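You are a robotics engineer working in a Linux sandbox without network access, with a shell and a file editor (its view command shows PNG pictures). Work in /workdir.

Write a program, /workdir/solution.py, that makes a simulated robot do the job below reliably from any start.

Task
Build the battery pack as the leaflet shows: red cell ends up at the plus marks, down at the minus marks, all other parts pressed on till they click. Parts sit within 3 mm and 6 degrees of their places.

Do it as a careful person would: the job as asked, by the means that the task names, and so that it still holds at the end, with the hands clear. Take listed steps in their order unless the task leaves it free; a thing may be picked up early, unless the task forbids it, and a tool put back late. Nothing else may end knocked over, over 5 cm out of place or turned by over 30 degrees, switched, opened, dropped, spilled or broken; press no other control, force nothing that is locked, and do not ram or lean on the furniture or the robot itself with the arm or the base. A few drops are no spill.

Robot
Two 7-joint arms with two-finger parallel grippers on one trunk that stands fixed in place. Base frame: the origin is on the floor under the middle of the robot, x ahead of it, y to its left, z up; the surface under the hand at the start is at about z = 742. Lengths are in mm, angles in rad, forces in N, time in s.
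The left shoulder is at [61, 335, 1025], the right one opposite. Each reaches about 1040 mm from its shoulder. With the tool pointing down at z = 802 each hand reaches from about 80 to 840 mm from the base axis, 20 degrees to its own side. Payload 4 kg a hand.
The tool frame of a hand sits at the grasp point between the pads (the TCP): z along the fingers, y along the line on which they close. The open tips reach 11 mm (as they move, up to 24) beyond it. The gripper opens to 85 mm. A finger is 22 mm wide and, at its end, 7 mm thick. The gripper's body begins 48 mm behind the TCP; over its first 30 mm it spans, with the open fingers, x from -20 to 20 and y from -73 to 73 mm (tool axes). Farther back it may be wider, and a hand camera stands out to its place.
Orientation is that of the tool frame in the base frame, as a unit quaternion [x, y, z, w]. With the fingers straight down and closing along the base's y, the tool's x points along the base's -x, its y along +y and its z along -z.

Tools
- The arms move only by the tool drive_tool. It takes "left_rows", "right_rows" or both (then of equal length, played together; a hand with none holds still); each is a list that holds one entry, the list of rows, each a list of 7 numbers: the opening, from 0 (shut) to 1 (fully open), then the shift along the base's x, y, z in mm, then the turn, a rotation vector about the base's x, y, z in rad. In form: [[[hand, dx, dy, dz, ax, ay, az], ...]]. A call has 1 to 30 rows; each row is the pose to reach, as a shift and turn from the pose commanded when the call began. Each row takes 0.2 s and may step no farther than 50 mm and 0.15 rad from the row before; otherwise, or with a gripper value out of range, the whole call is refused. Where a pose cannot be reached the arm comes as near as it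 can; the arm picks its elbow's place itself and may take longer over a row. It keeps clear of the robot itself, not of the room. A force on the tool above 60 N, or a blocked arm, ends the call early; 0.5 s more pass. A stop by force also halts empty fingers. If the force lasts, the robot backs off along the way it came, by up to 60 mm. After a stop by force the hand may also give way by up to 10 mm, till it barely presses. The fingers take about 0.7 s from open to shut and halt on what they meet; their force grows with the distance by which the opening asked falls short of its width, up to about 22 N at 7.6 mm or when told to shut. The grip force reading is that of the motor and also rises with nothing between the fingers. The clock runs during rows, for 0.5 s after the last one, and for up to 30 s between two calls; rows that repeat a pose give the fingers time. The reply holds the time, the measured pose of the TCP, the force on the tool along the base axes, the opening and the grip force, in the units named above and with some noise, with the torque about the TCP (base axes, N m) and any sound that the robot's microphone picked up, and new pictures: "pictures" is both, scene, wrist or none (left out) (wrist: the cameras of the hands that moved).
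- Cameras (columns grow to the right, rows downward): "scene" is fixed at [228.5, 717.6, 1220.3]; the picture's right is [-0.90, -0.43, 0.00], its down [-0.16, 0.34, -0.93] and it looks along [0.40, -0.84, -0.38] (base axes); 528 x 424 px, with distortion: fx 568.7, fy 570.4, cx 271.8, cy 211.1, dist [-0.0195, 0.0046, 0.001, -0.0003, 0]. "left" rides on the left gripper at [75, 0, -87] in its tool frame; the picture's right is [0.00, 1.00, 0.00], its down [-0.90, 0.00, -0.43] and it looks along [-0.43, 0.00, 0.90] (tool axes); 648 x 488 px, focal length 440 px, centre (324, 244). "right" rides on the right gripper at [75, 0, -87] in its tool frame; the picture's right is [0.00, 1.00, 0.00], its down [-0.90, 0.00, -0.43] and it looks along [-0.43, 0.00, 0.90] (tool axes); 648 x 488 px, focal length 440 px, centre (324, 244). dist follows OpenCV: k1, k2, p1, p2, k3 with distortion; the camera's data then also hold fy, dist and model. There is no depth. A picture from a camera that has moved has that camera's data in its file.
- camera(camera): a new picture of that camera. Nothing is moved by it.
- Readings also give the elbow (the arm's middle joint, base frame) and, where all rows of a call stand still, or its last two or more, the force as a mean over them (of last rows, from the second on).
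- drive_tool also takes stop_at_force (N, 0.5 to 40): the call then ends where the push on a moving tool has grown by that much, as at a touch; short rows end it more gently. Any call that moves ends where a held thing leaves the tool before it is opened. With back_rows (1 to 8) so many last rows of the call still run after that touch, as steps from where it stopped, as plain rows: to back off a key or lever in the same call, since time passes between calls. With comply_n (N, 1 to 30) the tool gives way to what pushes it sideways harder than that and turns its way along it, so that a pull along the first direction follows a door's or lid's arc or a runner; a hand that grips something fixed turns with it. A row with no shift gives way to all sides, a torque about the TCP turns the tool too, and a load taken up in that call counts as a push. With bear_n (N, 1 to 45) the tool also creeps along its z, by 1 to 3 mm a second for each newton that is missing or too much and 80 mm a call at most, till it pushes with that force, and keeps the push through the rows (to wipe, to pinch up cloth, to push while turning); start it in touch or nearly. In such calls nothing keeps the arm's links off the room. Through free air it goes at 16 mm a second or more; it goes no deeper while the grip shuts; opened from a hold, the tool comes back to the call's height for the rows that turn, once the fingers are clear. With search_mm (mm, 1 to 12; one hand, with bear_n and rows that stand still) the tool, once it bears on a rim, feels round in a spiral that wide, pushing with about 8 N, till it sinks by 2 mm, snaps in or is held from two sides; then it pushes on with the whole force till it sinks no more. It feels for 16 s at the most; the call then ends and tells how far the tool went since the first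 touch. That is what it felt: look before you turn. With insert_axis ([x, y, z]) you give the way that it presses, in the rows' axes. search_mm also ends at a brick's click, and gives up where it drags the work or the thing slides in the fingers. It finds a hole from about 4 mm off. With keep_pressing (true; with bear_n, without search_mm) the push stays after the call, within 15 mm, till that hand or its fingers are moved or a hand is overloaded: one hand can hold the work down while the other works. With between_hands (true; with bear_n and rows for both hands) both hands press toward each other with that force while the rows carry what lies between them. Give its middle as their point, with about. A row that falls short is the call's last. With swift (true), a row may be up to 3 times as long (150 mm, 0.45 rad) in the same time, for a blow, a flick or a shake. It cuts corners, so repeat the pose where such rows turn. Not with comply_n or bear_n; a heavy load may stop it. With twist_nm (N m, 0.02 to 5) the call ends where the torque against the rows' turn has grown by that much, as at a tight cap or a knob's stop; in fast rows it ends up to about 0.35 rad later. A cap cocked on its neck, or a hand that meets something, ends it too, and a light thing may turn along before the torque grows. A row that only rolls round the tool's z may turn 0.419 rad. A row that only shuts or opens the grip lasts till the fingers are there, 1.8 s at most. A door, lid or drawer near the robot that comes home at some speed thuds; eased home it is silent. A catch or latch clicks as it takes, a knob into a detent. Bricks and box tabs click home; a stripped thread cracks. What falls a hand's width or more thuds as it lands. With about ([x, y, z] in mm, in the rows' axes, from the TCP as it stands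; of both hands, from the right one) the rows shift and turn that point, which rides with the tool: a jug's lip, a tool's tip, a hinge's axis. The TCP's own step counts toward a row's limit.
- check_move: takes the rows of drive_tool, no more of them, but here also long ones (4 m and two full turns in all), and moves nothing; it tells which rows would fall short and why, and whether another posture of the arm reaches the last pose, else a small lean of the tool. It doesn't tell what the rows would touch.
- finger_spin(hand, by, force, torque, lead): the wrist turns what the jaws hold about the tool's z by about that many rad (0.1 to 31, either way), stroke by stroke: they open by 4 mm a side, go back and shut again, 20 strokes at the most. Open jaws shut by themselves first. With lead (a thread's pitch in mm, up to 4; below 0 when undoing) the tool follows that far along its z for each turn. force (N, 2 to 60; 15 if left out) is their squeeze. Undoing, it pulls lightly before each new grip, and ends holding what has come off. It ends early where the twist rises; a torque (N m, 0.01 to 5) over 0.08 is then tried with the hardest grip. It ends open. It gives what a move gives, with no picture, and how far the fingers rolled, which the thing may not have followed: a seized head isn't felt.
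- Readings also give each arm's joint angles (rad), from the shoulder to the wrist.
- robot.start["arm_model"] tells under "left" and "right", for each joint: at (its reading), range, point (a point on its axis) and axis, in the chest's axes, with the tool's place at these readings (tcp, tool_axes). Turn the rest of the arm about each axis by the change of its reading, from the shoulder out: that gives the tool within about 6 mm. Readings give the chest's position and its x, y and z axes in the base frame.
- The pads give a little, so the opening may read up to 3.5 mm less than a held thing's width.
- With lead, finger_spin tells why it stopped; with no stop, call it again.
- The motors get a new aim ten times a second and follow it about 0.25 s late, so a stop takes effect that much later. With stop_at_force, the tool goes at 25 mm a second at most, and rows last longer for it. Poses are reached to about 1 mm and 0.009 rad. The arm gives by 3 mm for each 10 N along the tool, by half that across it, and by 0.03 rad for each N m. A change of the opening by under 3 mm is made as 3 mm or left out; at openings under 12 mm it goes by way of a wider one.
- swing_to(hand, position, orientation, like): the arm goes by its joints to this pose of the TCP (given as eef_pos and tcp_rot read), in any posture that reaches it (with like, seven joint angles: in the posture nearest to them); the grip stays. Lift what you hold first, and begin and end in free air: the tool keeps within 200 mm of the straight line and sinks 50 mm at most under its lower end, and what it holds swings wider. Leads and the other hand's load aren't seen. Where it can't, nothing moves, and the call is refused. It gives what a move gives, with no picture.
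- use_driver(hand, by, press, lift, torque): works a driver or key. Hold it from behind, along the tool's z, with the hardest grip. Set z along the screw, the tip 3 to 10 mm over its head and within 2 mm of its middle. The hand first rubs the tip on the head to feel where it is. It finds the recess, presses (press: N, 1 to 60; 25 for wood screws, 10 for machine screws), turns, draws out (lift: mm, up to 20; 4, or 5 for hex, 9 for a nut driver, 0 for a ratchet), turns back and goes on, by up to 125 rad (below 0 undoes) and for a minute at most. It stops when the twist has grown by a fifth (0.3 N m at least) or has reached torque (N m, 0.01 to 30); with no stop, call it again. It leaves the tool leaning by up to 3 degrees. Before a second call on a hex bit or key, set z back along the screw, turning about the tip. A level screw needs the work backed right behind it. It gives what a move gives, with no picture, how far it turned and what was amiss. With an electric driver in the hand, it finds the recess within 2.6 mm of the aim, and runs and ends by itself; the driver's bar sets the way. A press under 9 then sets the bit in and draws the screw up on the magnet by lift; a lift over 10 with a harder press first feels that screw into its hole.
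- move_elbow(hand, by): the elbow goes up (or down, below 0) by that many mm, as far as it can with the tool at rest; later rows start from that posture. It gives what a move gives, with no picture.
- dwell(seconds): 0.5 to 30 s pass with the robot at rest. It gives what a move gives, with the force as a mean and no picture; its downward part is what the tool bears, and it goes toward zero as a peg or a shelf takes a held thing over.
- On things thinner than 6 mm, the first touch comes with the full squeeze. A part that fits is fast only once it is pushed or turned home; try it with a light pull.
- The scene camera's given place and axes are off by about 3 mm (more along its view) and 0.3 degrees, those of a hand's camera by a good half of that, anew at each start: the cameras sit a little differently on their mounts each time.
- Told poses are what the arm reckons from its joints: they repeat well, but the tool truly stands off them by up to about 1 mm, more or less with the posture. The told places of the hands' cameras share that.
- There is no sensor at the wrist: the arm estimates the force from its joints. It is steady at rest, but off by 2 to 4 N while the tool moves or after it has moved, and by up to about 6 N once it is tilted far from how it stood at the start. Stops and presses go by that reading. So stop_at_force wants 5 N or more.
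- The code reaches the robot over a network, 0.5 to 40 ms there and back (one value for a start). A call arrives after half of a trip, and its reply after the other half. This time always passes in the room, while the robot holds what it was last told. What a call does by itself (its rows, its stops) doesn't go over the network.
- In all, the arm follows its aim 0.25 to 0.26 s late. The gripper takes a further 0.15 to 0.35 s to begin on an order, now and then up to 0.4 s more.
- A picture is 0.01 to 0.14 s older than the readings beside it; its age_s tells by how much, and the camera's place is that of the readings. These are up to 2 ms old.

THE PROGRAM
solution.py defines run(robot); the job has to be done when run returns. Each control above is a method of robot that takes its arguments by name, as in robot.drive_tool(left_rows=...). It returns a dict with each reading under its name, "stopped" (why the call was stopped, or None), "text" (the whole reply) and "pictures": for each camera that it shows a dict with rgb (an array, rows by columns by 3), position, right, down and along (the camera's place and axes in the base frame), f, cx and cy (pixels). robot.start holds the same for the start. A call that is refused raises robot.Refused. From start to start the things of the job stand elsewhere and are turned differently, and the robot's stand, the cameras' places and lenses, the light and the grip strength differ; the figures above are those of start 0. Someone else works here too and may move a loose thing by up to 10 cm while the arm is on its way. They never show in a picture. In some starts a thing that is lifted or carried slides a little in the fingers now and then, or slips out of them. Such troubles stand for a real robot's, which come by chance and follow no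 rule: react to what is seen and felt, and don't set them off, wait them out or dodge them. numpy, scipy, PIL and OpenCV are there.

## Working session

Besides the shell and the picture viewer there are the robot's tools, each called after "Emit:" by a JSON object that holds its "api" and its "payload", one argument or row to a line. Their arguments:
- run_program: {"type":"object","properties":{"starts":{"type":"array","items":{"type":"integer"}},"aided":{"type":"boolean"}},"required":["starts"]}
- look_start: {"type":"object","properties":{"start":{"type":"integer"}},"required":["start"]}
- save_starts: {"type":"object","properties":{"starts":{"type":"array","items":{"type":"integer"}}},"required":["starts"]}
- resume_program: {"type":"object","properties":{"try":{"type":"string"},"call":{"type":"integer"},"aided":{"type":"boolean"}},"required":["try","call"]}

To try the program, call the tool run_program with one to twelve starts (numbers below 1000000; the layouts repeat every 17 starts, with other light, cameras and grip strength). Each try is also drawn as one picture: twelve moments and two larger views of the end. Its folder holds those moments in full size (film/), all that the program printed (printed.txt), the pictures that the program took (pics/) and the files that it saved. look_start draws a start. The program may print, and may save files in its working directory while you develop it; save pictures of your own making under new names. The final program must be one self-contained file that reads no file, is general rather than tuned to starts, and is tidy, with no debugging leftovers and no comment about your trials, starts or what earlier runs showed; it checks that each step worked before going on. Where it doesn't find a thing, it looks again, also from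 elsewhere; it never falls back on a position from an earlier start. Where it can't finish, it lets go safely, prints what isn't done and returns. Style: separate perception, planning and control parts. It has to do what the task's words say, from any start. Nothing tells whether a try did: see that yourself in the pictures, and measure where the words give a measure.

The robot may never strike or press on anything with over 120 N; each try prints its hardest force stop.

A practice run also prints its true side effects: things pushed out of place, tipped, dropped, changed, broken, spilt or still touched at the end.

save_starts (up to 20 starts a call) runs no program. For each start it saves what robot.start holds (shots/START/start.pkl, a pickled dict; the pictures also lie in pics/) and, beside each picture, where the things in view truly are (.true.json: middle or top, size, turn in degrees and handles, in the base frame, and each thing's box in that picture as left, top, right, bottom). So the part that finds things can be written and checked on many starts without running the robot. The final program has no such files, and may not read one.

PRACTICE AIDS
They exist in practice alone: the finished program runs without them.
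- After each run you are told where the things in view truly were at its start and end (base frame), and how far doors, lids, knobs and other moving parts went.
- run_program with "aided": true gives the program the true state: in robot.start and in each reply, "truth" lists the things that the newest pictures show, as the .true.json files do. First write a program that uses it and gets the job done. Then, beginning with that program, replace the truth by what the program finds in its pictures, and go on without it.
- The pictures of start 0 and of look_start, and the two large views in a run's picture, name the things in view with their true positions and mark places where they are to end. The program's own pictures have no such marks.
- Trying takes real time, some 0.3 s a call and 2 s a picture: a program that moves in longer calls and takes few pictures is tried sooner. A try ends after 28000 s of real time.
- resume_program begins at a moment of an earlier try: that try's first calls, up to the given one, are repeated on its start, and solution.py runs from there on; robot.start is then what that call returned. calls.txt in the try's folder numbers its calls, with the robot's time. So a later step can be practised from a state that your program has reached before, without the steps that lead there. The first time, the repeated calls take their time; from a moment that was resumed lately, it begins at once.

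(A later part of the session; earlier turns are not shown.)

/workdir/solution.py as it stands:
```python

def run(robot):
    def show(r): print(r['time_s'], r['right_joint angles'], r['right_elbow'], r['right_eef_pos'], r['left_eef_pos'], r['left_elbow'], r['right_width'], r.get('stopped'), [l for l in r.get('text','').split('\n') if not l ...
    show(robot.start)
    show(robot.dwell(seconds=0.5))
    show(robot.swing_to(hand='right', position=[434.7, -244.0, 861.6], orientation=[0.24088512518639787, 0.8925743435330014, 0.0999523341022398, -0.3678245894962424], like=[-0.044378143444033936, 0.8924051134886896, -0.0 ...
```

View /workdir/runs/051_start216/film.png

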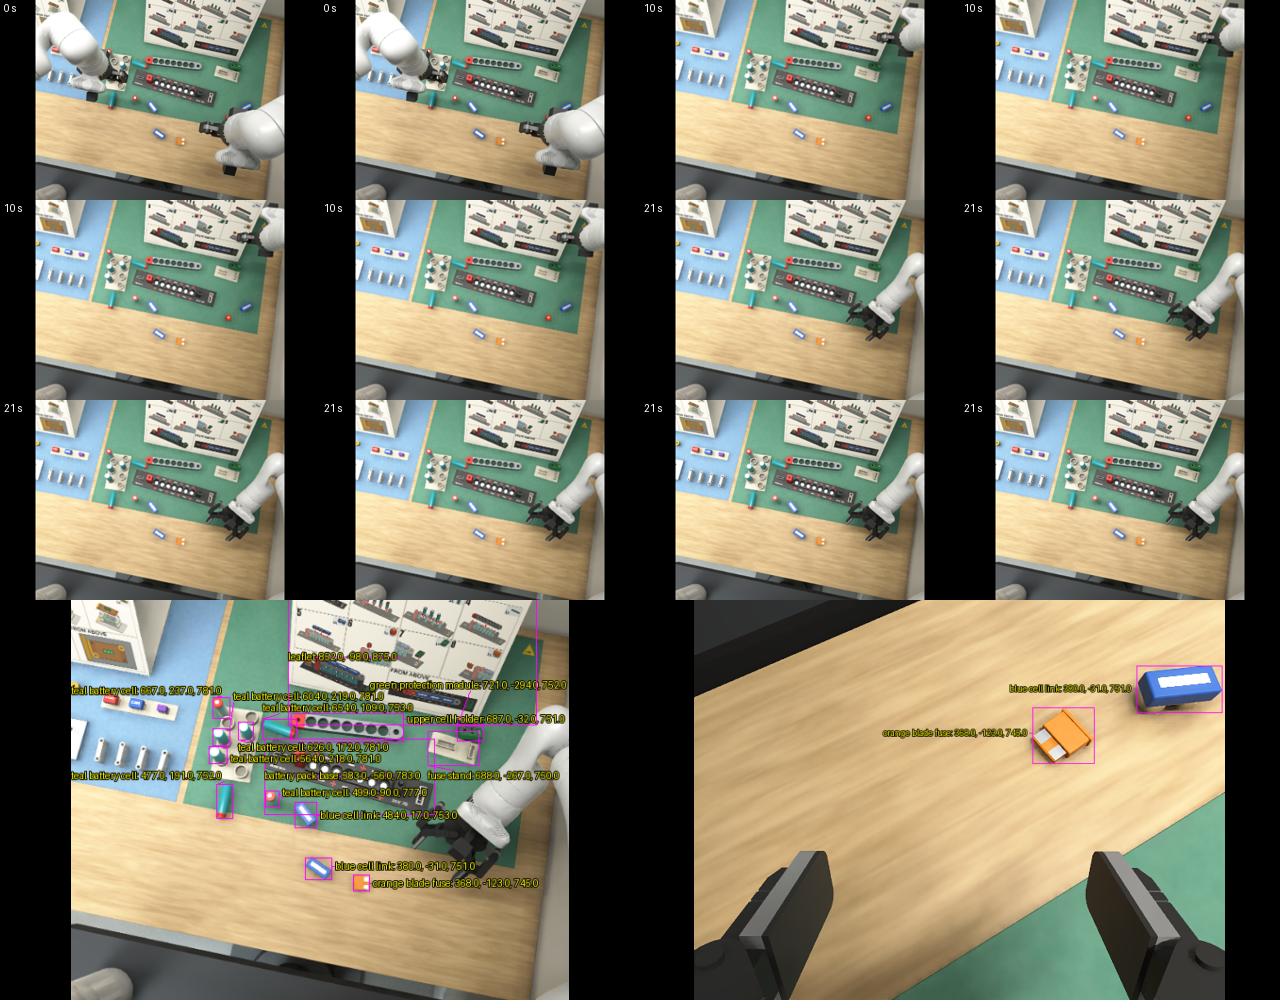

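```bash
cd /workdir && ls && wc -l src/* && cat dev/make.sh && cat dev/t.sh
```

```text
__pycache__
data
dev
pics
runs
shots
solution.py
src
start0
   216 src/a_head.py
   189 src/b_shapes.py
   335 src/c_vision.py
   342 src/d_scene.py
   188 src/e_arm.py
   291 src/f_plan.py
    72 src/g_rig.py
   457 src/h_build.py
  2090 total
#!/bin/bash
cd /workdir && cat src/[a-h]_*.py > solution.py && python -m py_compile solution.py && wc -l solution.py
#!/bin/bash
# troubles of all tries of a run
for d in /workdir/runs/$1*; do echo "== $(basename $d) ended:$(grep -c ^ended $d/log.txt) takes:$(grep -c ^grip $d/log.txt)"
awk '/^PLAN/{plan=$0} /^VIEW/{v=$2} /TROUBLE|REFUSED|^pressed|^found|^dig|thud|stopped|leant/{ if($0~/stopped/ && $0~/changed by as much/ && $0!~/thud/) next; if(v==0 && $0~/^found|^dig/) next; print "  V" v, substr($0,1,130), ($0~/TROUBLE/? "<" substr(plan,6):"")}' $d/log.txt | sed 's/  */ /g; s/\[ /[/g' | uniq; done
Run 045 (unaided, final v6, 1000-1011): 10 built; 1005 cut off (vmstat oom_kill=1, 12 parallel -> reduce memory); 1006 link moved to (902,-341) beside leaflet, no grip/shove found.
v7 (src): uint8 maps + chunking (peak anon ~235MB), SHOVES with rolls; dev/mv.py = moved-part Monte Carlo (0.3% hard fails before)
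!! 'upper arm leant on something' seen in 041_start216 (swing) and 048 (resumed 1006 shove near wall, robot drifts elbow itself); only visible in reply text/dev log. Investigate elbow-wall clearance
```

```bash
cd /workdir && cat src/e_arm.py src/g_rig.py
```

```text
# ======================================================================================
# Planning: postures and ways
# ======================================================================================

def tool_down(position, yaw, pitch=0.0):
    """A tool pose with the fingers down, turned by `yaw` and tipped away from its camera by `pitch`."""
    return shift(*position) @ turn("z", yaw) @ turn("y", 180 - pitch)


def other(hand):
    return HANDS[hand == HANDS[0]]


PARK = {"left": tool_down((270, 340, 1190), 70), "right": tool_down((270, -340, 1190), -70)}
HUB = {"left": tool_down((420, 170, 1050), 70), "right": tool_down((420, -170, 1050), -70)}


class Arm:
    """The kinematics of one arm, in the postures that have the elbow up."""

    MARGINS = np.array([(0.3, 0.3, 0.3, 0.27, 0.5, 0.1, 0.2), (-0.3, -0.3, -0.3, -0.08, -0.5, -0.1, -0.2)]).T
    LINK_BALLS = [(1, 3, 0.5, 60), (1, 3, 1.0, 75), (3, 5, 0.33, 55), (3, 5, 0.67, 55), (3, 5, 1.0, 62)]

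    def __init__(self, start, hand):
        model = start["arm_model"][hand]
        chest = pose(start["chest position"], np.array(start["chest axes"]).T)
        self.known = np.array(model["at"])
        self.limits = np.array(model["range"]) + self.MARGINS
        self.points = carry(chest, np.array(model["point"]))
        self.axes = unit(np.array(model["axis"]) @ chest[:3, :3].T)
        self.tool = chest @ pose(model["tcp"], np.array(model["tool_axes"]).T)
        tool, points, axes = (value[0] for value in self.forward(np.zeros((1, 7))))
        self.signs, self.upright = np.sign(axes.sum(axis=1)), tool[:3, :3]
        self.shoulder = np.r_[points[0, :2], points[1, 2]]
        self.offsets = np.diff(points[[0, 2, 4], 1])        # sideways, before and after the third joint
        self.upper, self.fore, self.last = np.diff([*points[[1, 3, 5], 2], tool[2, 3]])
        self.hub = self.solve(HUB[hand][None])[0][0]
        self.other_arm = Shape([block(-400, 90, -90, 90, -30, 450, ANY)]), pose(PARK[other(hand)][:3, 3])

    def forward(self, joints):
        """Tool poses, and the points and axes of the joints, for a stack of postures."""
        frame = np.tile(np.eye(4), (len(joints), 1, 1))
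        points, axes = [], []
        for angles, point, axis in zip((joints - self.known).T, self.points, self.axes):
            points.append(frame[:, :3, :3] @ point + frame[:, :3, 3])
            axes.append(frame[:, :3, :3] @ axis)
            frame = frame @ nudged(np.eye(4), np.outer(angles, np.r_[0, 0, 0, axis]), point)
        return frame @ self.tool, np.stack(points, axis=1), np.stack(axes, axis=1)

    def solve(self, tools, swivel=0.0):
        """Postures for a stack of tool poses, and which of them lie well within the limits. The third
        joint stands at `swivel`, and the wrist is bent backward only where it has to be."""
        x, y, z = (tools[:, :3, 3] - self.last * tools[:, :3, 2] - self.shoulder).T
        sine, cosine, (inner, outer) = math.sin(swivel), math.cos(swivel), self.offsets
        bend = inner * sine / self.upper + np.arccos(np.clip(
            (x ** 2 + y ** 2 + z ** 2 - self.upper ** 2 - self.fore ** 2) / (2 * self.upper * self.fore), -1, 1))
        ahead = self.fore * np.sin(bend) * cosine - outer * sine
        aside = self.fore * np.sin(bend) * sine + outer * cosine + inner
        out = np.sqrt(np.maximum(x ** 2 + y ** 2 - aside ** 2, 1))
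        shoulder = np.c_[np.arctan2(y, x) - np.arctan2(aside, out),
                         np.arctan2(out, z) - np.arctan2(ahead, self.upper + self.fore * np.cos(bend)),
                         np.full(len(x), swivel)]
        forearm = (Rotation.from_euler("ZYZ", shoulder) * Rotation.from_euler("Y", bend[:, None])).as_matrix()
        wrist = np.swapaxes(forearm, 1, 2) @ tools[:, :3, :3] @ self.upright.T
        tip = np.arccos(np.clip(wrist[:, 2, 2], -1, 1))
        joints = self.signs * np.c_[shoulder, bend, np.arctan2(wrist[:, 1, 2], wrist[:, 0, 2]),
                                    tip, np.arctan2(wrist[:, 2, 1], -wrist[:, 2, 0])]
        flipped = joints * (1, 1, 1, 1, 1, -1, 1) - math.pi * np.sign(joints) * (0, 0, 0, 0, 1, 0, 1)
        plain, also = (((q > self.limits[:, 0]) & (q < self.limits[:, 1])).all(axis=1) for q in (joints, flipped))
        return np.where((also & ~plain)[:, None], flipped, joints), (plain | also) & (tip > 0.25)

    def room_left(self, joints, fixtures):
        """For a stack of postures: how far the arm's links keep from the fixtures and from the other, parked arm."""
        points = self.forward(joints)[1]
        middles = np.stack([(1 - share) * points[:, a] + share * points[:, b] for a, b, share, _ in self.LINK_BALLS], 1)
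        gaps = [shape.gaps(carry(inverse(frame), middles))[..., shape.bulky].min(axis=-1)
                for shape, frame in [*fixtures, self.other_arm]]
        return (np.min(gaps, axis=0) - [ball[3] for ball in self.LINK_BALLS]).min(axis=1)


def studs(solids, spacing):
    """The corners of some solids, and points spread over their edges and faces."""
    points = []
    for solid in solids:
        for start, end in solid.corners[solid.edges[:, :2]]:
            points.append(np.linspace(start, end, 2 + int(np.linalg.norm(end - start) / spacing)))
    points = np.vstack(points + [solid.surface(spacing)[0] for solid in solids])
    first = np.unique(np.round(points / spacing), axis=0, return_index=True)[1]
    return np.vstack([points[first]] + [solid.corners for solid in solids if len(solid.corners) < 20])


@lru_cache(maxsize=64)
def hand_points(width, opening):
    """Points on the fingers and on the rest of a hand that closes from `opening` to `width`."""
    solids = gripper_shape(opening).solids
    fingertips, linkage, body = solids[:4], solids[4:-5], solids[-5:]
    return (studs(fingertips + pad_solids(width), 4.5), np.vstack([studs(linkage, 9.0), studs(body, 18.0)]))


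class Relief:
    """Height maps of some bodies on a floor, grown sideways by several radii.
    What is above them can always leave straight up."""

    def __init__(self, bodies, floor, low, high, step, radii):
        self.low, self.step = np.array(low[:2], float), step
        self.heights = np.full(np.ceil((high[:2] - self.low) / step).astype(int), floor, np.float32)
        for shape, frame in bodies:
            for solid in shape.solids:
                if not solid.is_print:
                    self.add(solid.placed(frame))
        discs = [np.hypot(*np.mgrid[-int(r):int(r) + 1, -int(r):int(r) + 1]) <= r for r in np.divide(radii, step)]
        self.maps = np.stack([cv2.dilate(self.heights, disc.astype(np.uint8)).ravel() for disc in discs], axis=-1)

    def add(self, solid):
        corners = (solid.corners[:, :2] - self.low) / self.step
        (x0, y0), (x1, y1) = np.clip([corners.min(axis=0), corners.max(axis=0) + 2], 0, self.heights.shape).astype(int)
        if x1 > x0 and y1 > y0:
            mask = np.zeros((x1 - x0, y1 - y0), np.uint8)
            cv2.fillConvexPoly(mask, cv2.convexHull(((corners - (x0, y0))[:, ::-1] * 16).astype(np.int32)), 1, shift=4)
            roofs = solid.normals[solid.normals[:, 2] > 0.05]
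            places = (np.argwhere(mask) + (x0, y0)) * self.step + self.low
            top = (((solid.corners @ roofs.T).max(axis=0) - places @ roofs[:, :2].T) / roofs[:, 2]).min(axis=1)
            window = self.heights[x0:x1, y0:y1]
            window[mask > 0] = np.maximum(window[mask > 0], np.minimum(top, solid.corners[:, 2].max()))

    def cells(self, points):
        index = np.clip((points[..., :2] - self.low) / self.step + 0.5, 0, np.array(self.heights.shape) - 1)
        return index[..., 0].astype(np.int32) * self.heights.shape[1] + index[..., 1].astype(np.int32)

    def grade(self, frames, points, headroom):
        """For points in each of a stack of frames: how many of the maps they all clear."""
        places = carry(frames.astype(np.float32), points.astype(np.float32))
        return (places[..., 2:] - headroom > self.maps[self.cells(places)]).all(axis=1).sum(axis=1)


class Router:
    """Finds ways in joint space on which an arm, its hand and its load keep clear of everything."""

    RADII = (4, 8, 16, 28)
    TOLL = np.array([1000.0, 3.0, 0.8, 0.2, 0.0])       # for each step, by the grade of its clearance
    STEP = 0.04

    def __init__(self, arm, scene, opening, load):
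        room = scene.room
        self.arm, self.fixtures = arm, room.fixtures
        self.relief = Relief(scene.obstacles(), TABLE_Z + 1, room.low - 200, room.high + 400, 4.0, self.RADII)
        self.points = np.vstack([*hand_points(opening, opening), *load])

    def grades(self, joints):
        grades = self.relief.grade(self.arm.forward(joints)[0], self.points, headroom=14.0)
        return grades * (self.arm.room_left(joints, self.fixtures) >= 5)

    def toll(self, start, end):
        joints = np.linspace(start, end, math.ceil(abs(end - start).max() / self.STEP) + 2)[1:-1]
        return 0.7 + abs(end - start).max() + self.TOLL[self.grades(joints)].sum()

    def route(self, start, end):
        """The postures to pass, the last being `end`; none if there is no free way."""
        if self.toll(start, end) < 1.5 + abs(end - start).max():
            return [end]
        raised = [posture + lift * np.array([0, -1, 0, 0, 0, 0.5, 0])
                  for posture in (start, end) for lift in (0.12, 0.3)]
        nodes = [start, end, *raised]
        for arm, wrist in itertools.product(((raised[0] + raised[2]) / 2, self.arm.hub), (start, end)):
            nodes.append(np.r_[arm[:6], wrist[6]])
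        return self.link(nodes) or self.link(nodes + self.scatter(np.array([start, end, self.arm.hub])))

    def scatter(self, postures):
        """Some free postures near and between given ones."""
        random = np.random.default_rng(0)
        joints = (random.dirichlet([0.4] * len(postures), (400, 7)) * postures.T).sum(axis=-1)
        joints = np.clip(joints + random.normal(0, 0.15, joints.shape), *self.arm.limits.T)
        return [*joints[self.grades(joints) > 2][:30]]

    def link(self, nodes):
        """The cheapest free way from the first of some postures to the second."""
        tolls = np.zeros((len(nodes), len(nodes)))
        for first, second in itertools.combinations(range(len(nodes)), 2):
            tolls[first, second] = self.toll(nodes[first], nodes[second])
        totals, before = dijkstra(tolls, directed=False, indices=1, return_predecessors=True)
        if totals[0] >= self.TOLL[0]:
            return []
        way = [before[0]]
        while way[-1] != 1:
            way.append(before[way[-1]])
        return [nodes[index] for index in way]


# ======================================================================================
# Control: the robot's basic moves
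# ======================================================================================

class Rig:
    """The robot, moved by absolute poses."""

    def __init__(self, robot):
        self.robot, self.reading = robot, dict(robot.start)
        self.aim = {hand: self.tool(hand) for hand in HANDS}
        self.opening = {hand: 1.0 for hand in HANDS}
        self.clicks = 0

    def tool(self, hand):
        return pose(self.reading[hand + "_eef_pos"],
                    Rotation.from_quat(self.reading[hand + "_tcp_rot"]).as_matrix())

    def joints(self, hand):
        return np.array(self.reading[hand + "_joint angles"])

    def width(self, hand):
        return self.reading[hand + "_width"]

    def force(self, hand):
        return np.array(self.reading[hand + "_contact_force"])

    def call(self, control, **arguments):
        """Returns why the call was stopped, or None."""
        try:
            reply = control(**arguments)
        except self.robot.Refused as refusal:
            raise Trouble(f"the robot refused a move: {refusal}") from None
        self.reading.update(reply)
        self.clicks += bool(re.search("heard.*(snap|click)", reply["text"]))
        LOG('   ', control.__name__, reply['time_s'], reply['stopped'] or '', [l for l in reply['text'].split('\n') if ':' not in l or not l.startswith(('left', 'right', 'chest', 'time', 'stopped'))])
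        return reply["stopped"]

    def drive(self, hand, *goals, width=None, step=45.0, **options):
        """Goes through some poses by straight lines. Returns why it stopped, or None."""
        if width is not None:
            self.opening[hand] = 0.0 if width <= 0 else min((width + 1.2) / 88, 1.0)
        start, rows = self.aim[hand], [np.zeros(6)]
        for goal in goals or [start]:
            way = np.r_[(goal - start)[:3, 3], rotation_between(start, goal)]
            count = max(np.linalg.norm((way - rows[-1])[:3]) / step, np.linalg.norm((way - rows[-1])[3:]) / 0.1, 1)
            rows.extend(np.linspace(rows[-1], way, math.ceil(count) + 1)[1:])
        stopped = self.call(self.robot.drive_tool, **options,
                            **{hand + "_rows": [[[self.opening[hand], *row.tolist()] for row in rows[1:]]]})
        if not stopped:
            self.aim[hand] = goal
        elif "on the row's line" in stopped:
            along = unit((rows[-1] - rows[-2])[:3])
            self.aim[hand] = shift(*along * (along @ (self.tool(hand) - goal)[:3, 3])) @ goal
        else:
            self.aim[hand] = self.tool(hand)
        return stopped

    def swing(self, hand, goal, joints):
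        """Goes by the joints to a pose. Returns why it stopped, or None."""
        stopped = self.call(self.robot.swing_to, hand=hand, position=goal[:3, 3].tolist(), like=joints.tolist(),
                            orientation=Rotation.from_matrix(goal[:3, :3]).as_quat().tolist())
        self.aim[hand] = self.tool(hand) if stopped else goal
        return stopped

    def shot(self, hand):
        reply = self.robot.camera(camera=hand)
        picture = reply["pictures"][hand]
        self.last_shot, self.last_hand, self.truth = (picture, self.tool(hand), self.width(hand)), hand, reply.get('truth')  # DEV
        self.truths = getattr(self, 'truths', []) + [self.truth]  # DEV
        return Shot(picture, self.tool(hand), self.width(hand))
```

```bash
cd /workdir && cat src/f_plan.py
```

```text
# ======================================================================================
# Planning: grips, and the moves that bring a part to its seat
# ======================================================================================

@dataclass(eq=False)
class Grip:
    """One way to hold a part."""
    tool: np.ndarray        # in the part's frame
    width: float
    cost: float
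    firm: bool              # the pads lie flat on the part, so that it can be fitted with this grip


def grips(axis, width, anchor, reach, tilts=range(-165, 181, 15), turns=(0,), rolls=(0,), asides=(0,), cost=0.0):
    """Grips that close along an axis of the part, tilted about it, with the pads' corners `reach` beyond a point.
    A roll sets the pads askew, for a part that lies far off; they are set aside for one that is hemmed in."""
    closing = {"x": turn("z", 90), "y": np.eye(4), "z": turn("y", 90) @ turn("z", 90)}[axis]
    for tilt, half_turn, roll, aside in itertools.product(tilts, turns, rolls, asides):
        slant = math.radians(abs((tilt + 45) % 90 - 45))
        depth = (reach - 8 * math.sin(slant)) / math.cos(slant)
        tool = (shift(*anchor) @ closing @ turn("x", roll) @ turn("y", 180 + tilt) @ turn("z", half_turn)
                @ shift(aside, 0, depth - tip_reach(width)))
        yield Grip(tool, width, cost + abs(roll) / 4 + 4.0 * bool(aside), not roll and not aside)


def fingertips(tilt, roll=0):
    """The shut hand, tilted and rolled, with its lowest corner PRESS_GAP over a point."""
    tool = turn("x", roll) @ turn("y", 180 + tilt)
    corners = carry(tool, Shape(pad_solids(0)).corners)
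    lowest = corners[corners[:, 2] < corners[:, 2].min() + 0.01].mean(axis=0)
    return Grip(pose(PRESS_GAP * UP - lowest) @ tool, 0, abs(tilt) / 5 + abs(roll) / 3, True)


PRESS_GAP = 2.5
BOTH_WAYS, ASKEW, SQUARE = (0, 180), (-15, 15), (-90, 0, 90, 180)
FROM_ABOVE, FROM_ASIDE = range(-45, 46, 15), [*range(-135, -44, 15), *range(45, 136, 15)]
GRIPS = {
    "cell": [*grips("y", 21, (0, 0, 18), 7, range(-90, 91, 15)),
             *grips("y", 21, (0, 0, -18), 7, range(90, 271, 15)),
             *grips("y", 21, (0, 0, 0), 6, FROM_ASIDE, cost=0.5),
             *grips("y", 21, (0, 0, 0), 3, (-90, 90), asides=(-30, -10, 10, 30), cost=1.0),
             *grips("z", 70, (0, 0, 0), 6, (0,), BOTH_WAYS, asides=(-7, 0, 7), cost=4.0)],
    "holder": [grip for x in (0, -40, 40, -75, 75) for rolls, reach in (((0,), 5.5), (ASKEW, -1))
               for grip in grips("y", 31, (x, 0, 9), reach, FROM_ABOVE, BOTH_WAYS, rolls, cost=abs(x) / 20)],
    "link": [*grips("y", 22.6, (0, 0, 16), 3.5), *grips("x", 50, (0, 0, 16), 3.5, cost=1.0),
             *grips("y", 22.6, (0, 0, 16), 3.5, FROM_ABOVE, rolls=ASKEW),
             *grips("y", 22.6, (0, 0, 16), 3.5, (0, 180), asides=(-19, 19)),
             *grips("x", 50, (0, 0, 16), 3.5, SQUARE, asides=(-7, 7), cost=1.0),
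             *grips("z", 23, (0, 0, 11.5), 5, (-90, 90), BOTH_WAYS, asides=(-13, 13), cost=1.0)],
    "cap": [*grips("y", 24, (0, 0, 16), 3.5), *grips("y", 24, (0, 0, 16), 3.5, SQUARE, asides=(-6, 6)),
            *grips("z", 29, (0, 0, 14.5), 6, (0,), BOTH_WAYS, asides=(-5, 5), cost=1.0)],
    "module": [*grips("x", 30, (0, 0, 14), 3.5, turns=BOTH_WAYS), *grips("y", 50, (0, 0, 14), 3.5, turns=BOTH_WAYS),
               *grips("x", 30, (0, 0, 14), 3.5, FROM_ABOVE, BOTH_WAYS, ASKEW),
               *grips("x", 30, (0, 0, 14), 3.5, (0, 180), BOTH_WAYS, asides=(-19, 19)),
               *grips("y", 50, (0, 0, 14), 3.5, SQUARE, BOTH_WAYS, asides=(-8, 8))],
    "fuse": [*grips("x", 28.8, (0, 0, 10), 2.0, (-60, -52, -45, 45, 52, 60)),
             *grips("x", 28.8, (0, 0, 10), 0.8, (-41.5, 41.5)), *grips("x", 28.8, (0, 0, 10), -0.5, (-38, 38)),
             *grips("x", 28.8, (0, 0, 17), 2.0, cost=1.5), *grips("z", 32, (0, 0, 16), 2.0, cost=5.0),
             *grips("x", 28.8, (0, 0, 20), 2.0, (-90, 90), asides=(-10, 10), cost=1.0)]}
PRESSES = [fingertips(tilt) for tilt in range(-30, 31, 10)]
SHOVES = [fingertips(tilt, roll) for tilt in range(-45, 46, 15) for roll in (0, -20, 20, -30, 30, -40, 40)]
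LOOKS = [Grip(yaw @ shift(-45 - 2.4 * pitch, 0, 100 - pitch) @ turn("y", 180 - pitch), 71, 0.0, False)
         for yaw in spins(12) for pitch in (-25, 0, 20)]
LIFT = 90.0         # a hand comes down to a part, and leaves, by this much
SHOVE = 32.0        # how far the fingertips push a part that can't be gripped
MIDDLE = np.array([480.0, 0.0, TABLE_Z])    # where both hands work with ease
HOPELESS = 1000.0   # the cost of a way that does not lead to the seat


@dataclass
class Hold:
    """How a hand takes or leaves a part at one place."""
    hand: str
    grip: Grip
    frame: np.ndarray       # of the part
    opening: float
    swivel: float = 0.0
    failures: int = 0       # how often it has been tried in vain

    @property
    def tool(self):
        return self.frame @ self.grip.tool


@dataclass
class Move:
    """One carry of a part, and what it and the carries after it cost."""
    take: Hold
    leave: Hold
    seats: bool             # it ends on the base and not on the table
    cost: float


class Place:
    """A pose of a part, with the cost of holding it there for each hand and grip."""

    MARGINS = (7.0, 3.0)        # between the open pads and the part
    FINGER_TOLL = np.array([np.inf, 5.0, 2.0, 0.6, 0.0, 0.0])       # by the grade of their clearance
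    BODY_TOLL = np.array([np.inf, 12.0, 5.0, 2.0, 0.6, 0.0])
    STEEPEST = 62.0

    def __init__(self, planner, grips, symmetry, frame, relief, dodge=0.0):
        self.grips, margins = grips, self.MARGINS[1:] if dodge else self.MARGINS
        if symmetry == ROUND and abs(frame[2, 2]) < 0.99:
            frame = frame @ turn("z", math.degrees(math.atan2(frame[2, 1], frame[2, 0])))
        self.frames = frame @ spins(symmetry)
        tools = self.frames @ np.array([grip.tool for grip in self.grips])[:, None]
        tools[..., :2, 3] -= dodge * tools[..., :2, 2]
        pitch = np.degrees(np.arccos(np.clip(-tools[..., 2, 2], -1, 1)))
        costs, self.swivels = np.full((2, len(HANDS), *pitch.shape), np.inf)
        steep = pitch < self.STEEPEST
        for index, hand in enumerate(HANDS):
            costs[index, steep], self.swivels[index, steep] = planner.postures(hand, tools[steep])
        widths = np.array([grip.width for grip in self.grips])
        crowding = np.full((len(margins), *pitch.shape), np.inf)
        for width, (index, margin) in itertools.product(set(widths), enumerate(margins)):
            some = np.isfinite(costs).any(axis=0) & (widths == width)[:, None]
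            fingers, body = hand_points(width, width + 2 * margin)
            crowding[index, some] = 0.8 * index + np.maximum(self.FINGER_TOLL[relief.grade(tools[some], fingers, 1.5)],
                                                             self.BODY_TOLL[relief.grade(tools[some], body, 4.0)])
        self.failures = np.zeros(costs.shape, int)
        for hold in planner.setbacks:
            if hold.grip in self.grips and np.linalg.norm((hold.frame - frame)[:3, 3]) < 25:
                self.failures[HANDS.index(hold.hand)] += np.linalg.norm(
                    (tools - hold.tool)[..., :3, :3], axis=(-2, -1)) < 0.5
        costs += crowding.min(axis=0) + (pitch / 20) ** 2 + 8 * self.failures + [[grip.cost] for grip in self.grips]
        self.openings = widths[:, None] + 2 * np.array(margins)[crowding.argmin(axis=0)]
        self.twins, self.costs = costs.argmin(axis=2), costs.min(axis=2).ravel()

    def hold(self, choice):
        hand, grip = divmod(choice, len(self.grips))
        twin = self.twins[hand, grip]
        return Hold(HANDS[hand], self.grips[grip], self.frames[twin], self.openings[grip, twin],
                    self.swivels[hand, grip, twin], self.failures[hand, grip, twin])


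class Planner:
    """Chooses hands, grips and, where one carry will not do, places to set a part down in between."""

    REGRASP = 12.0      # the cost of setting a part down and taking it anew
    SWIVELS = np.array([0.0, -0.6, 0.6])

    def __init__(self, arms, scene, joints):
        self.arms, self.scene, self.joints = arms, scene, joints
        self.setbacks = []      # the holds that have failed at the present seat
        self.random = np.random.default_rng(0)

    def postures(self, hand, tools):
        """The cost of coming down to each of some tool poses (infinite where the arm can't), and the swivel for it."""
        arm, costs = self.arms[hand], np.full((len(self.SWIVELS), len(tools)), np.inf)
        for cost, swivel in zip(costs, self.SWIVELS):
            (low, reached), (high, also) = arm.solve(tools, swivel), arm.solve(shift(z=LIFT) @ tools, swivel)
            good = reached & also & (abs(high - low).max(axis=1) < 0.8)
            low, high = low[good], high[good]
            *there, on_the_way = (arm.room_left(joints, self.scene.room.fixtures)
                                  for joints in (low, high, 0.8 * high + 0.2 * arm.hub))
            room = np.minimum(*there)
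            cost[good] = (np.where(room > 8, 2 * ramp(room, 40, 8), np.inf) + 25 * (on_the_way < 5)
                          + 2 * ramp(high[:, 3], 0.7, 0.3)
                          + ramp(abs(low[:, 4]), 1.2, 2.2) + 3 * (low[:, 5] < 0) + 5 * abs(swivel)
                          + 0.15 * abs(low[:, 6] - self.joints(hand)[6]))
        return costs.min(axis=0), self.SWIVELS[costs.argmin(axis=0)]

    def relief(self, middle, bodies):
        return Relief(bodies, self.scene.room.floor(middle), middle - 280, middle + 280, 1.0, (1.5, 3, 5, 8, 12))

    def place(self, thing, frame, dodge=0.0):
        relief = self.relief(frame[:3, 3], self.scene.obstacles(thing))
        return Place(self, GRIPS[thing.kind.name], thing.kind.symmetry, frame, relief, dodge)

    def spots(self, thing):
        """Free places on the table on which a part may be set down."""
        room, kind, others = self.scene.room, thing.kind, self.scene.obstacles(thing)
        relief = Relief(others, 0, GRID[0, 0], GRID[-1, -1] + 1, GRID_STEP, [0])
        free = GRID_STEP * cv2.distanceTransform(
            ((relief.heights == 0) & room.holds(GRID, 30)).astype(np.uint8), cv2.DIST_L2, 3)
        worth = np.minimum(free, 110) - 0.12 * np.linalg.norm((GRID - MIDDLE)[..., :2], axis=-1)
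        ahead, left = GRID[..., 0], GRID[..., 1]
        worth[(ahead < 320) | (abs(ahead - room.mat_low[0]) < 30) | (left > room.mat_high[1] - 30)] = -np.inf
        for _ in range(4):
            spot = GRID.reshape(-1, 3)[worth.argmax()]
            worth[np.linalg.norm(GRID - spot, axis=-1) < 110] = -np.inf
            near = self.relief(spot, others)
            for rest in map(kind.resting, kind.rests[:kind.steady]):
                x, y, _ = carry(rest, kind.shape.centre[None])[0]
                for yaw in spins(1 if kind.symmetry == ROUND and abs(rest[2, 2]) > 0.9 else 12):
                    frame = pose(spot + room.floor(spot) * UP) @ yaw @ shift(-x, -y) @ rest
                    if free.ravel()[relief.cells(carry(frame, kind.shape.skin[0]))].min() > 15:
                        yield Place(self, GRIPS[kind.name], kind.symmetry, frame, near)

    def seat_place(self, thing, seat):
        """A seat asks for a firm grip, and more of its pose than a place on the table does."""
        place = self.place(thing, self.scene.base.frame @ seat.frame, seat.dodge)
        place.costs = np.where([grip.firm for grip in place.grips] * len(HANDS), 2 * place.costs, np.inf)
        return place

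    def direct(self, start, goal):
        """The cheapest single carry."""
        choice = (start.costs + goal.costs).argmin()
        return Move(start.hold(choice), goal.hold(choice), True, (start.costs + goal.costs)[choice])

    def roundabout(self, thing, start, goal):
        """The first carry of the cheapest way that leads over the table."""
        spots = list(self.spots(thing))
        if not spots:
            raise Trouble("there is no free place on the table")
        costs = np.array([spot.costs for spot in spots])
        onward = (costs + goal.costs).min(axis=1)
        for _ in range(2):
            onward = np.minimum(onward, (costs + (costs + onward[:, None]).min(axis=0)).min(axis=1) + self.REGRASP)
        totals = start.costs + costs + np.minimum(onward, HOPELESS)[:, None] + self.REGRASP
        spot, choice = np.unravel_index(totals.argmin(), totals.shape)
        return Move(start.hold(choice), spots[spot].hold(choice), False, totals[spot, choice])

    def choose(self, seat):
        """The part that is easiest to bring to a seat, or one that is in the way on the base, and its next carry."""
        things = self.scene.known(seat.kind.name)
        in_the_way = [thing for thing in things if self.scene.over_base(carry(thing.frame, thing.kind.shape.corners))]
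        things = in_the_way or things
        goal = self.seat_place(things[0], seat)
        if not np.isfinite(goal.costs).any():
            raise Trouble("no hand can get at its place")
        starts = [self.place(thing, thing.frame) for thing in things]
        moves = [self.direct(start, goal) for start in starts]
        if min(move.cost for move in moves) > 2 * self.REGRASP:
            moves = [min(move, self.roundabout(thing, start, goal), key=lambda way: way.cost)
                     for move, thing, start in zip(moves, things, starts)]
        return min(zip(things, moves), key=lambda pair: pair[1].cost)

    def aside(self, load):
        """Where to set down what a hand holds."""
        choices = GRIPS[load.thing.kind.name]
        choice = HANDS.index(load.hand) * len(choices) + choices.index(load.grip)
        spot = min(self.spots(load.thing), key=lambda place: place.costs[choice], default=None)
        if spot is None or spot.costs[choice] > HOPELESS:
            raise Trouble("there is no free place on the table")
        return spot.hold(choice)

    def options(self, ways, symmetry, frame, bodies, busy=HANDS):
        """The ways to touch or look at a point among some bodies, cheapest first. A busy hand is preferred."""
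        place = Place(self, ways, symmetry, frame, self.relief(frame[:3, 3], bodies))
        costs = place.costs + np.repeat([2.0 * (hand not in busy) for hand in HANDS], len(place.grips))
        return [place.hold(choice) for choice in np.argsort(costs) if np.isfinite(costs[choice])]

    def pressing(self, thing, frame, busy):
        """How to bring the shut fingertips down on a point of a part."""
        holds = self.options(PRESSES, ROUND, frame, self.scene.obstacles(thing), busy)
        if not holds:
            raise Trouble(f"no hand can get at the {thing.kind.name}")
        return holds[0]

    def shoving(self, thing):
        """Where the shut fingertips come down beside a part, and the level way on which they push it into the open."""
        middle, others = thing.middle, self.scene.obstacles(thing)
        skin, relief = carry(thing.frame, thing.kind.shape.skin[0]), self.relief(middle, others)
        ways, upper = spins(24)[:, :3, 0], skin[skin[:, 2] > skin[:, 2].min() + 4]
        room = sum(relief.grade(np.array([pose(reach * way) for way in ways]), upper, 0) for reach in (4, 12, 25, 45))
        slimness = 1 - np.ptp(skin @ ways.T, axis=0) / (2 * thing.kind.shape.radius)
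        worth = room + 4 * slimness + ways @ (MIDDLE - middle) / 40 + 2 * self.random.random(len(ways))
        height = max(skin[:, 2].max() - 7 - PRESS_GAP, TABLE_Z + 1)
        for way, gap in itertools.product(ways[np.argsort(-worth)][:15], (15, 28)):
            in_line = skin[abs((skin - middle) @ np.cross(way, UP)) < 12]
            start, stroke = middle + (((in_line - middle) @ way).min() - gap) * way, (gap + SHOVE) * way
            swept = [(shape, pose(-share * stroke) @ frame) for shape, frame in others for share in (0, 0.5, 1)]
            if holds := self.options(SHOVES, ROUND, shift(*start[:2], height), [thing.body, *swept]):
                return holds[0], stroke
        raise Trouble(f"no hand can get at the {thing.kind.name}")

    def handover(self, load, half_turn):
        """The holds of both hands with which a part is passed on in mid air, to be held by its other face."""
        facing = pose(MIDDLE + 320 * UP) @ turn("x", -90 if load.hand == "left" else 90)
        square = [grip for grip in GRIPS[load.thing.kind.name]
                  if grip.tool[2, 2] < -0.99 and abs((grip.tool - load.grip.tool)[0, 3]) > 55]
        for grip, spin in itertools.product(square, range(0, 360, 45)):
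            frame = facing @ turn("z", spin)
            holds = (Hold(load.hand, load.grip, frame, grip.width + 30),
                     Hold(other(load.hand), grip, frame @ half_turn, grip.width + 30))
            ways = [self.arms[hold.hand].solve(np.array([hold.tool, hold.tool @ shift(z=-LIFT)])) for hold in holds]
            if all(reached.all() and np.ptp(joints, axis=0).max() < 0.8 for joints, reached in ways):
                return holds
        raise Trouble(f"the {load.thing.kind.name} can't be passed to the other hand")

    def viewpoints(self, point):
        """Hands and tool poses for a few views of a place on the table, from different sides."""
        holds = self.options(LOOKS, 1, shift(*point[:2], TABLE_Z), self.scene.obstacles())
        for _ in range(4):
            if holds:
                yield holds[0].hand, shift(z=LIFT) @ holds[0].tool, holds[0].swivel
                holds = [hold for hold in holds if np.linalg.norm((hold.tool - holds[0].tool) @ (75, 0, -87, 1)) > 120]
```

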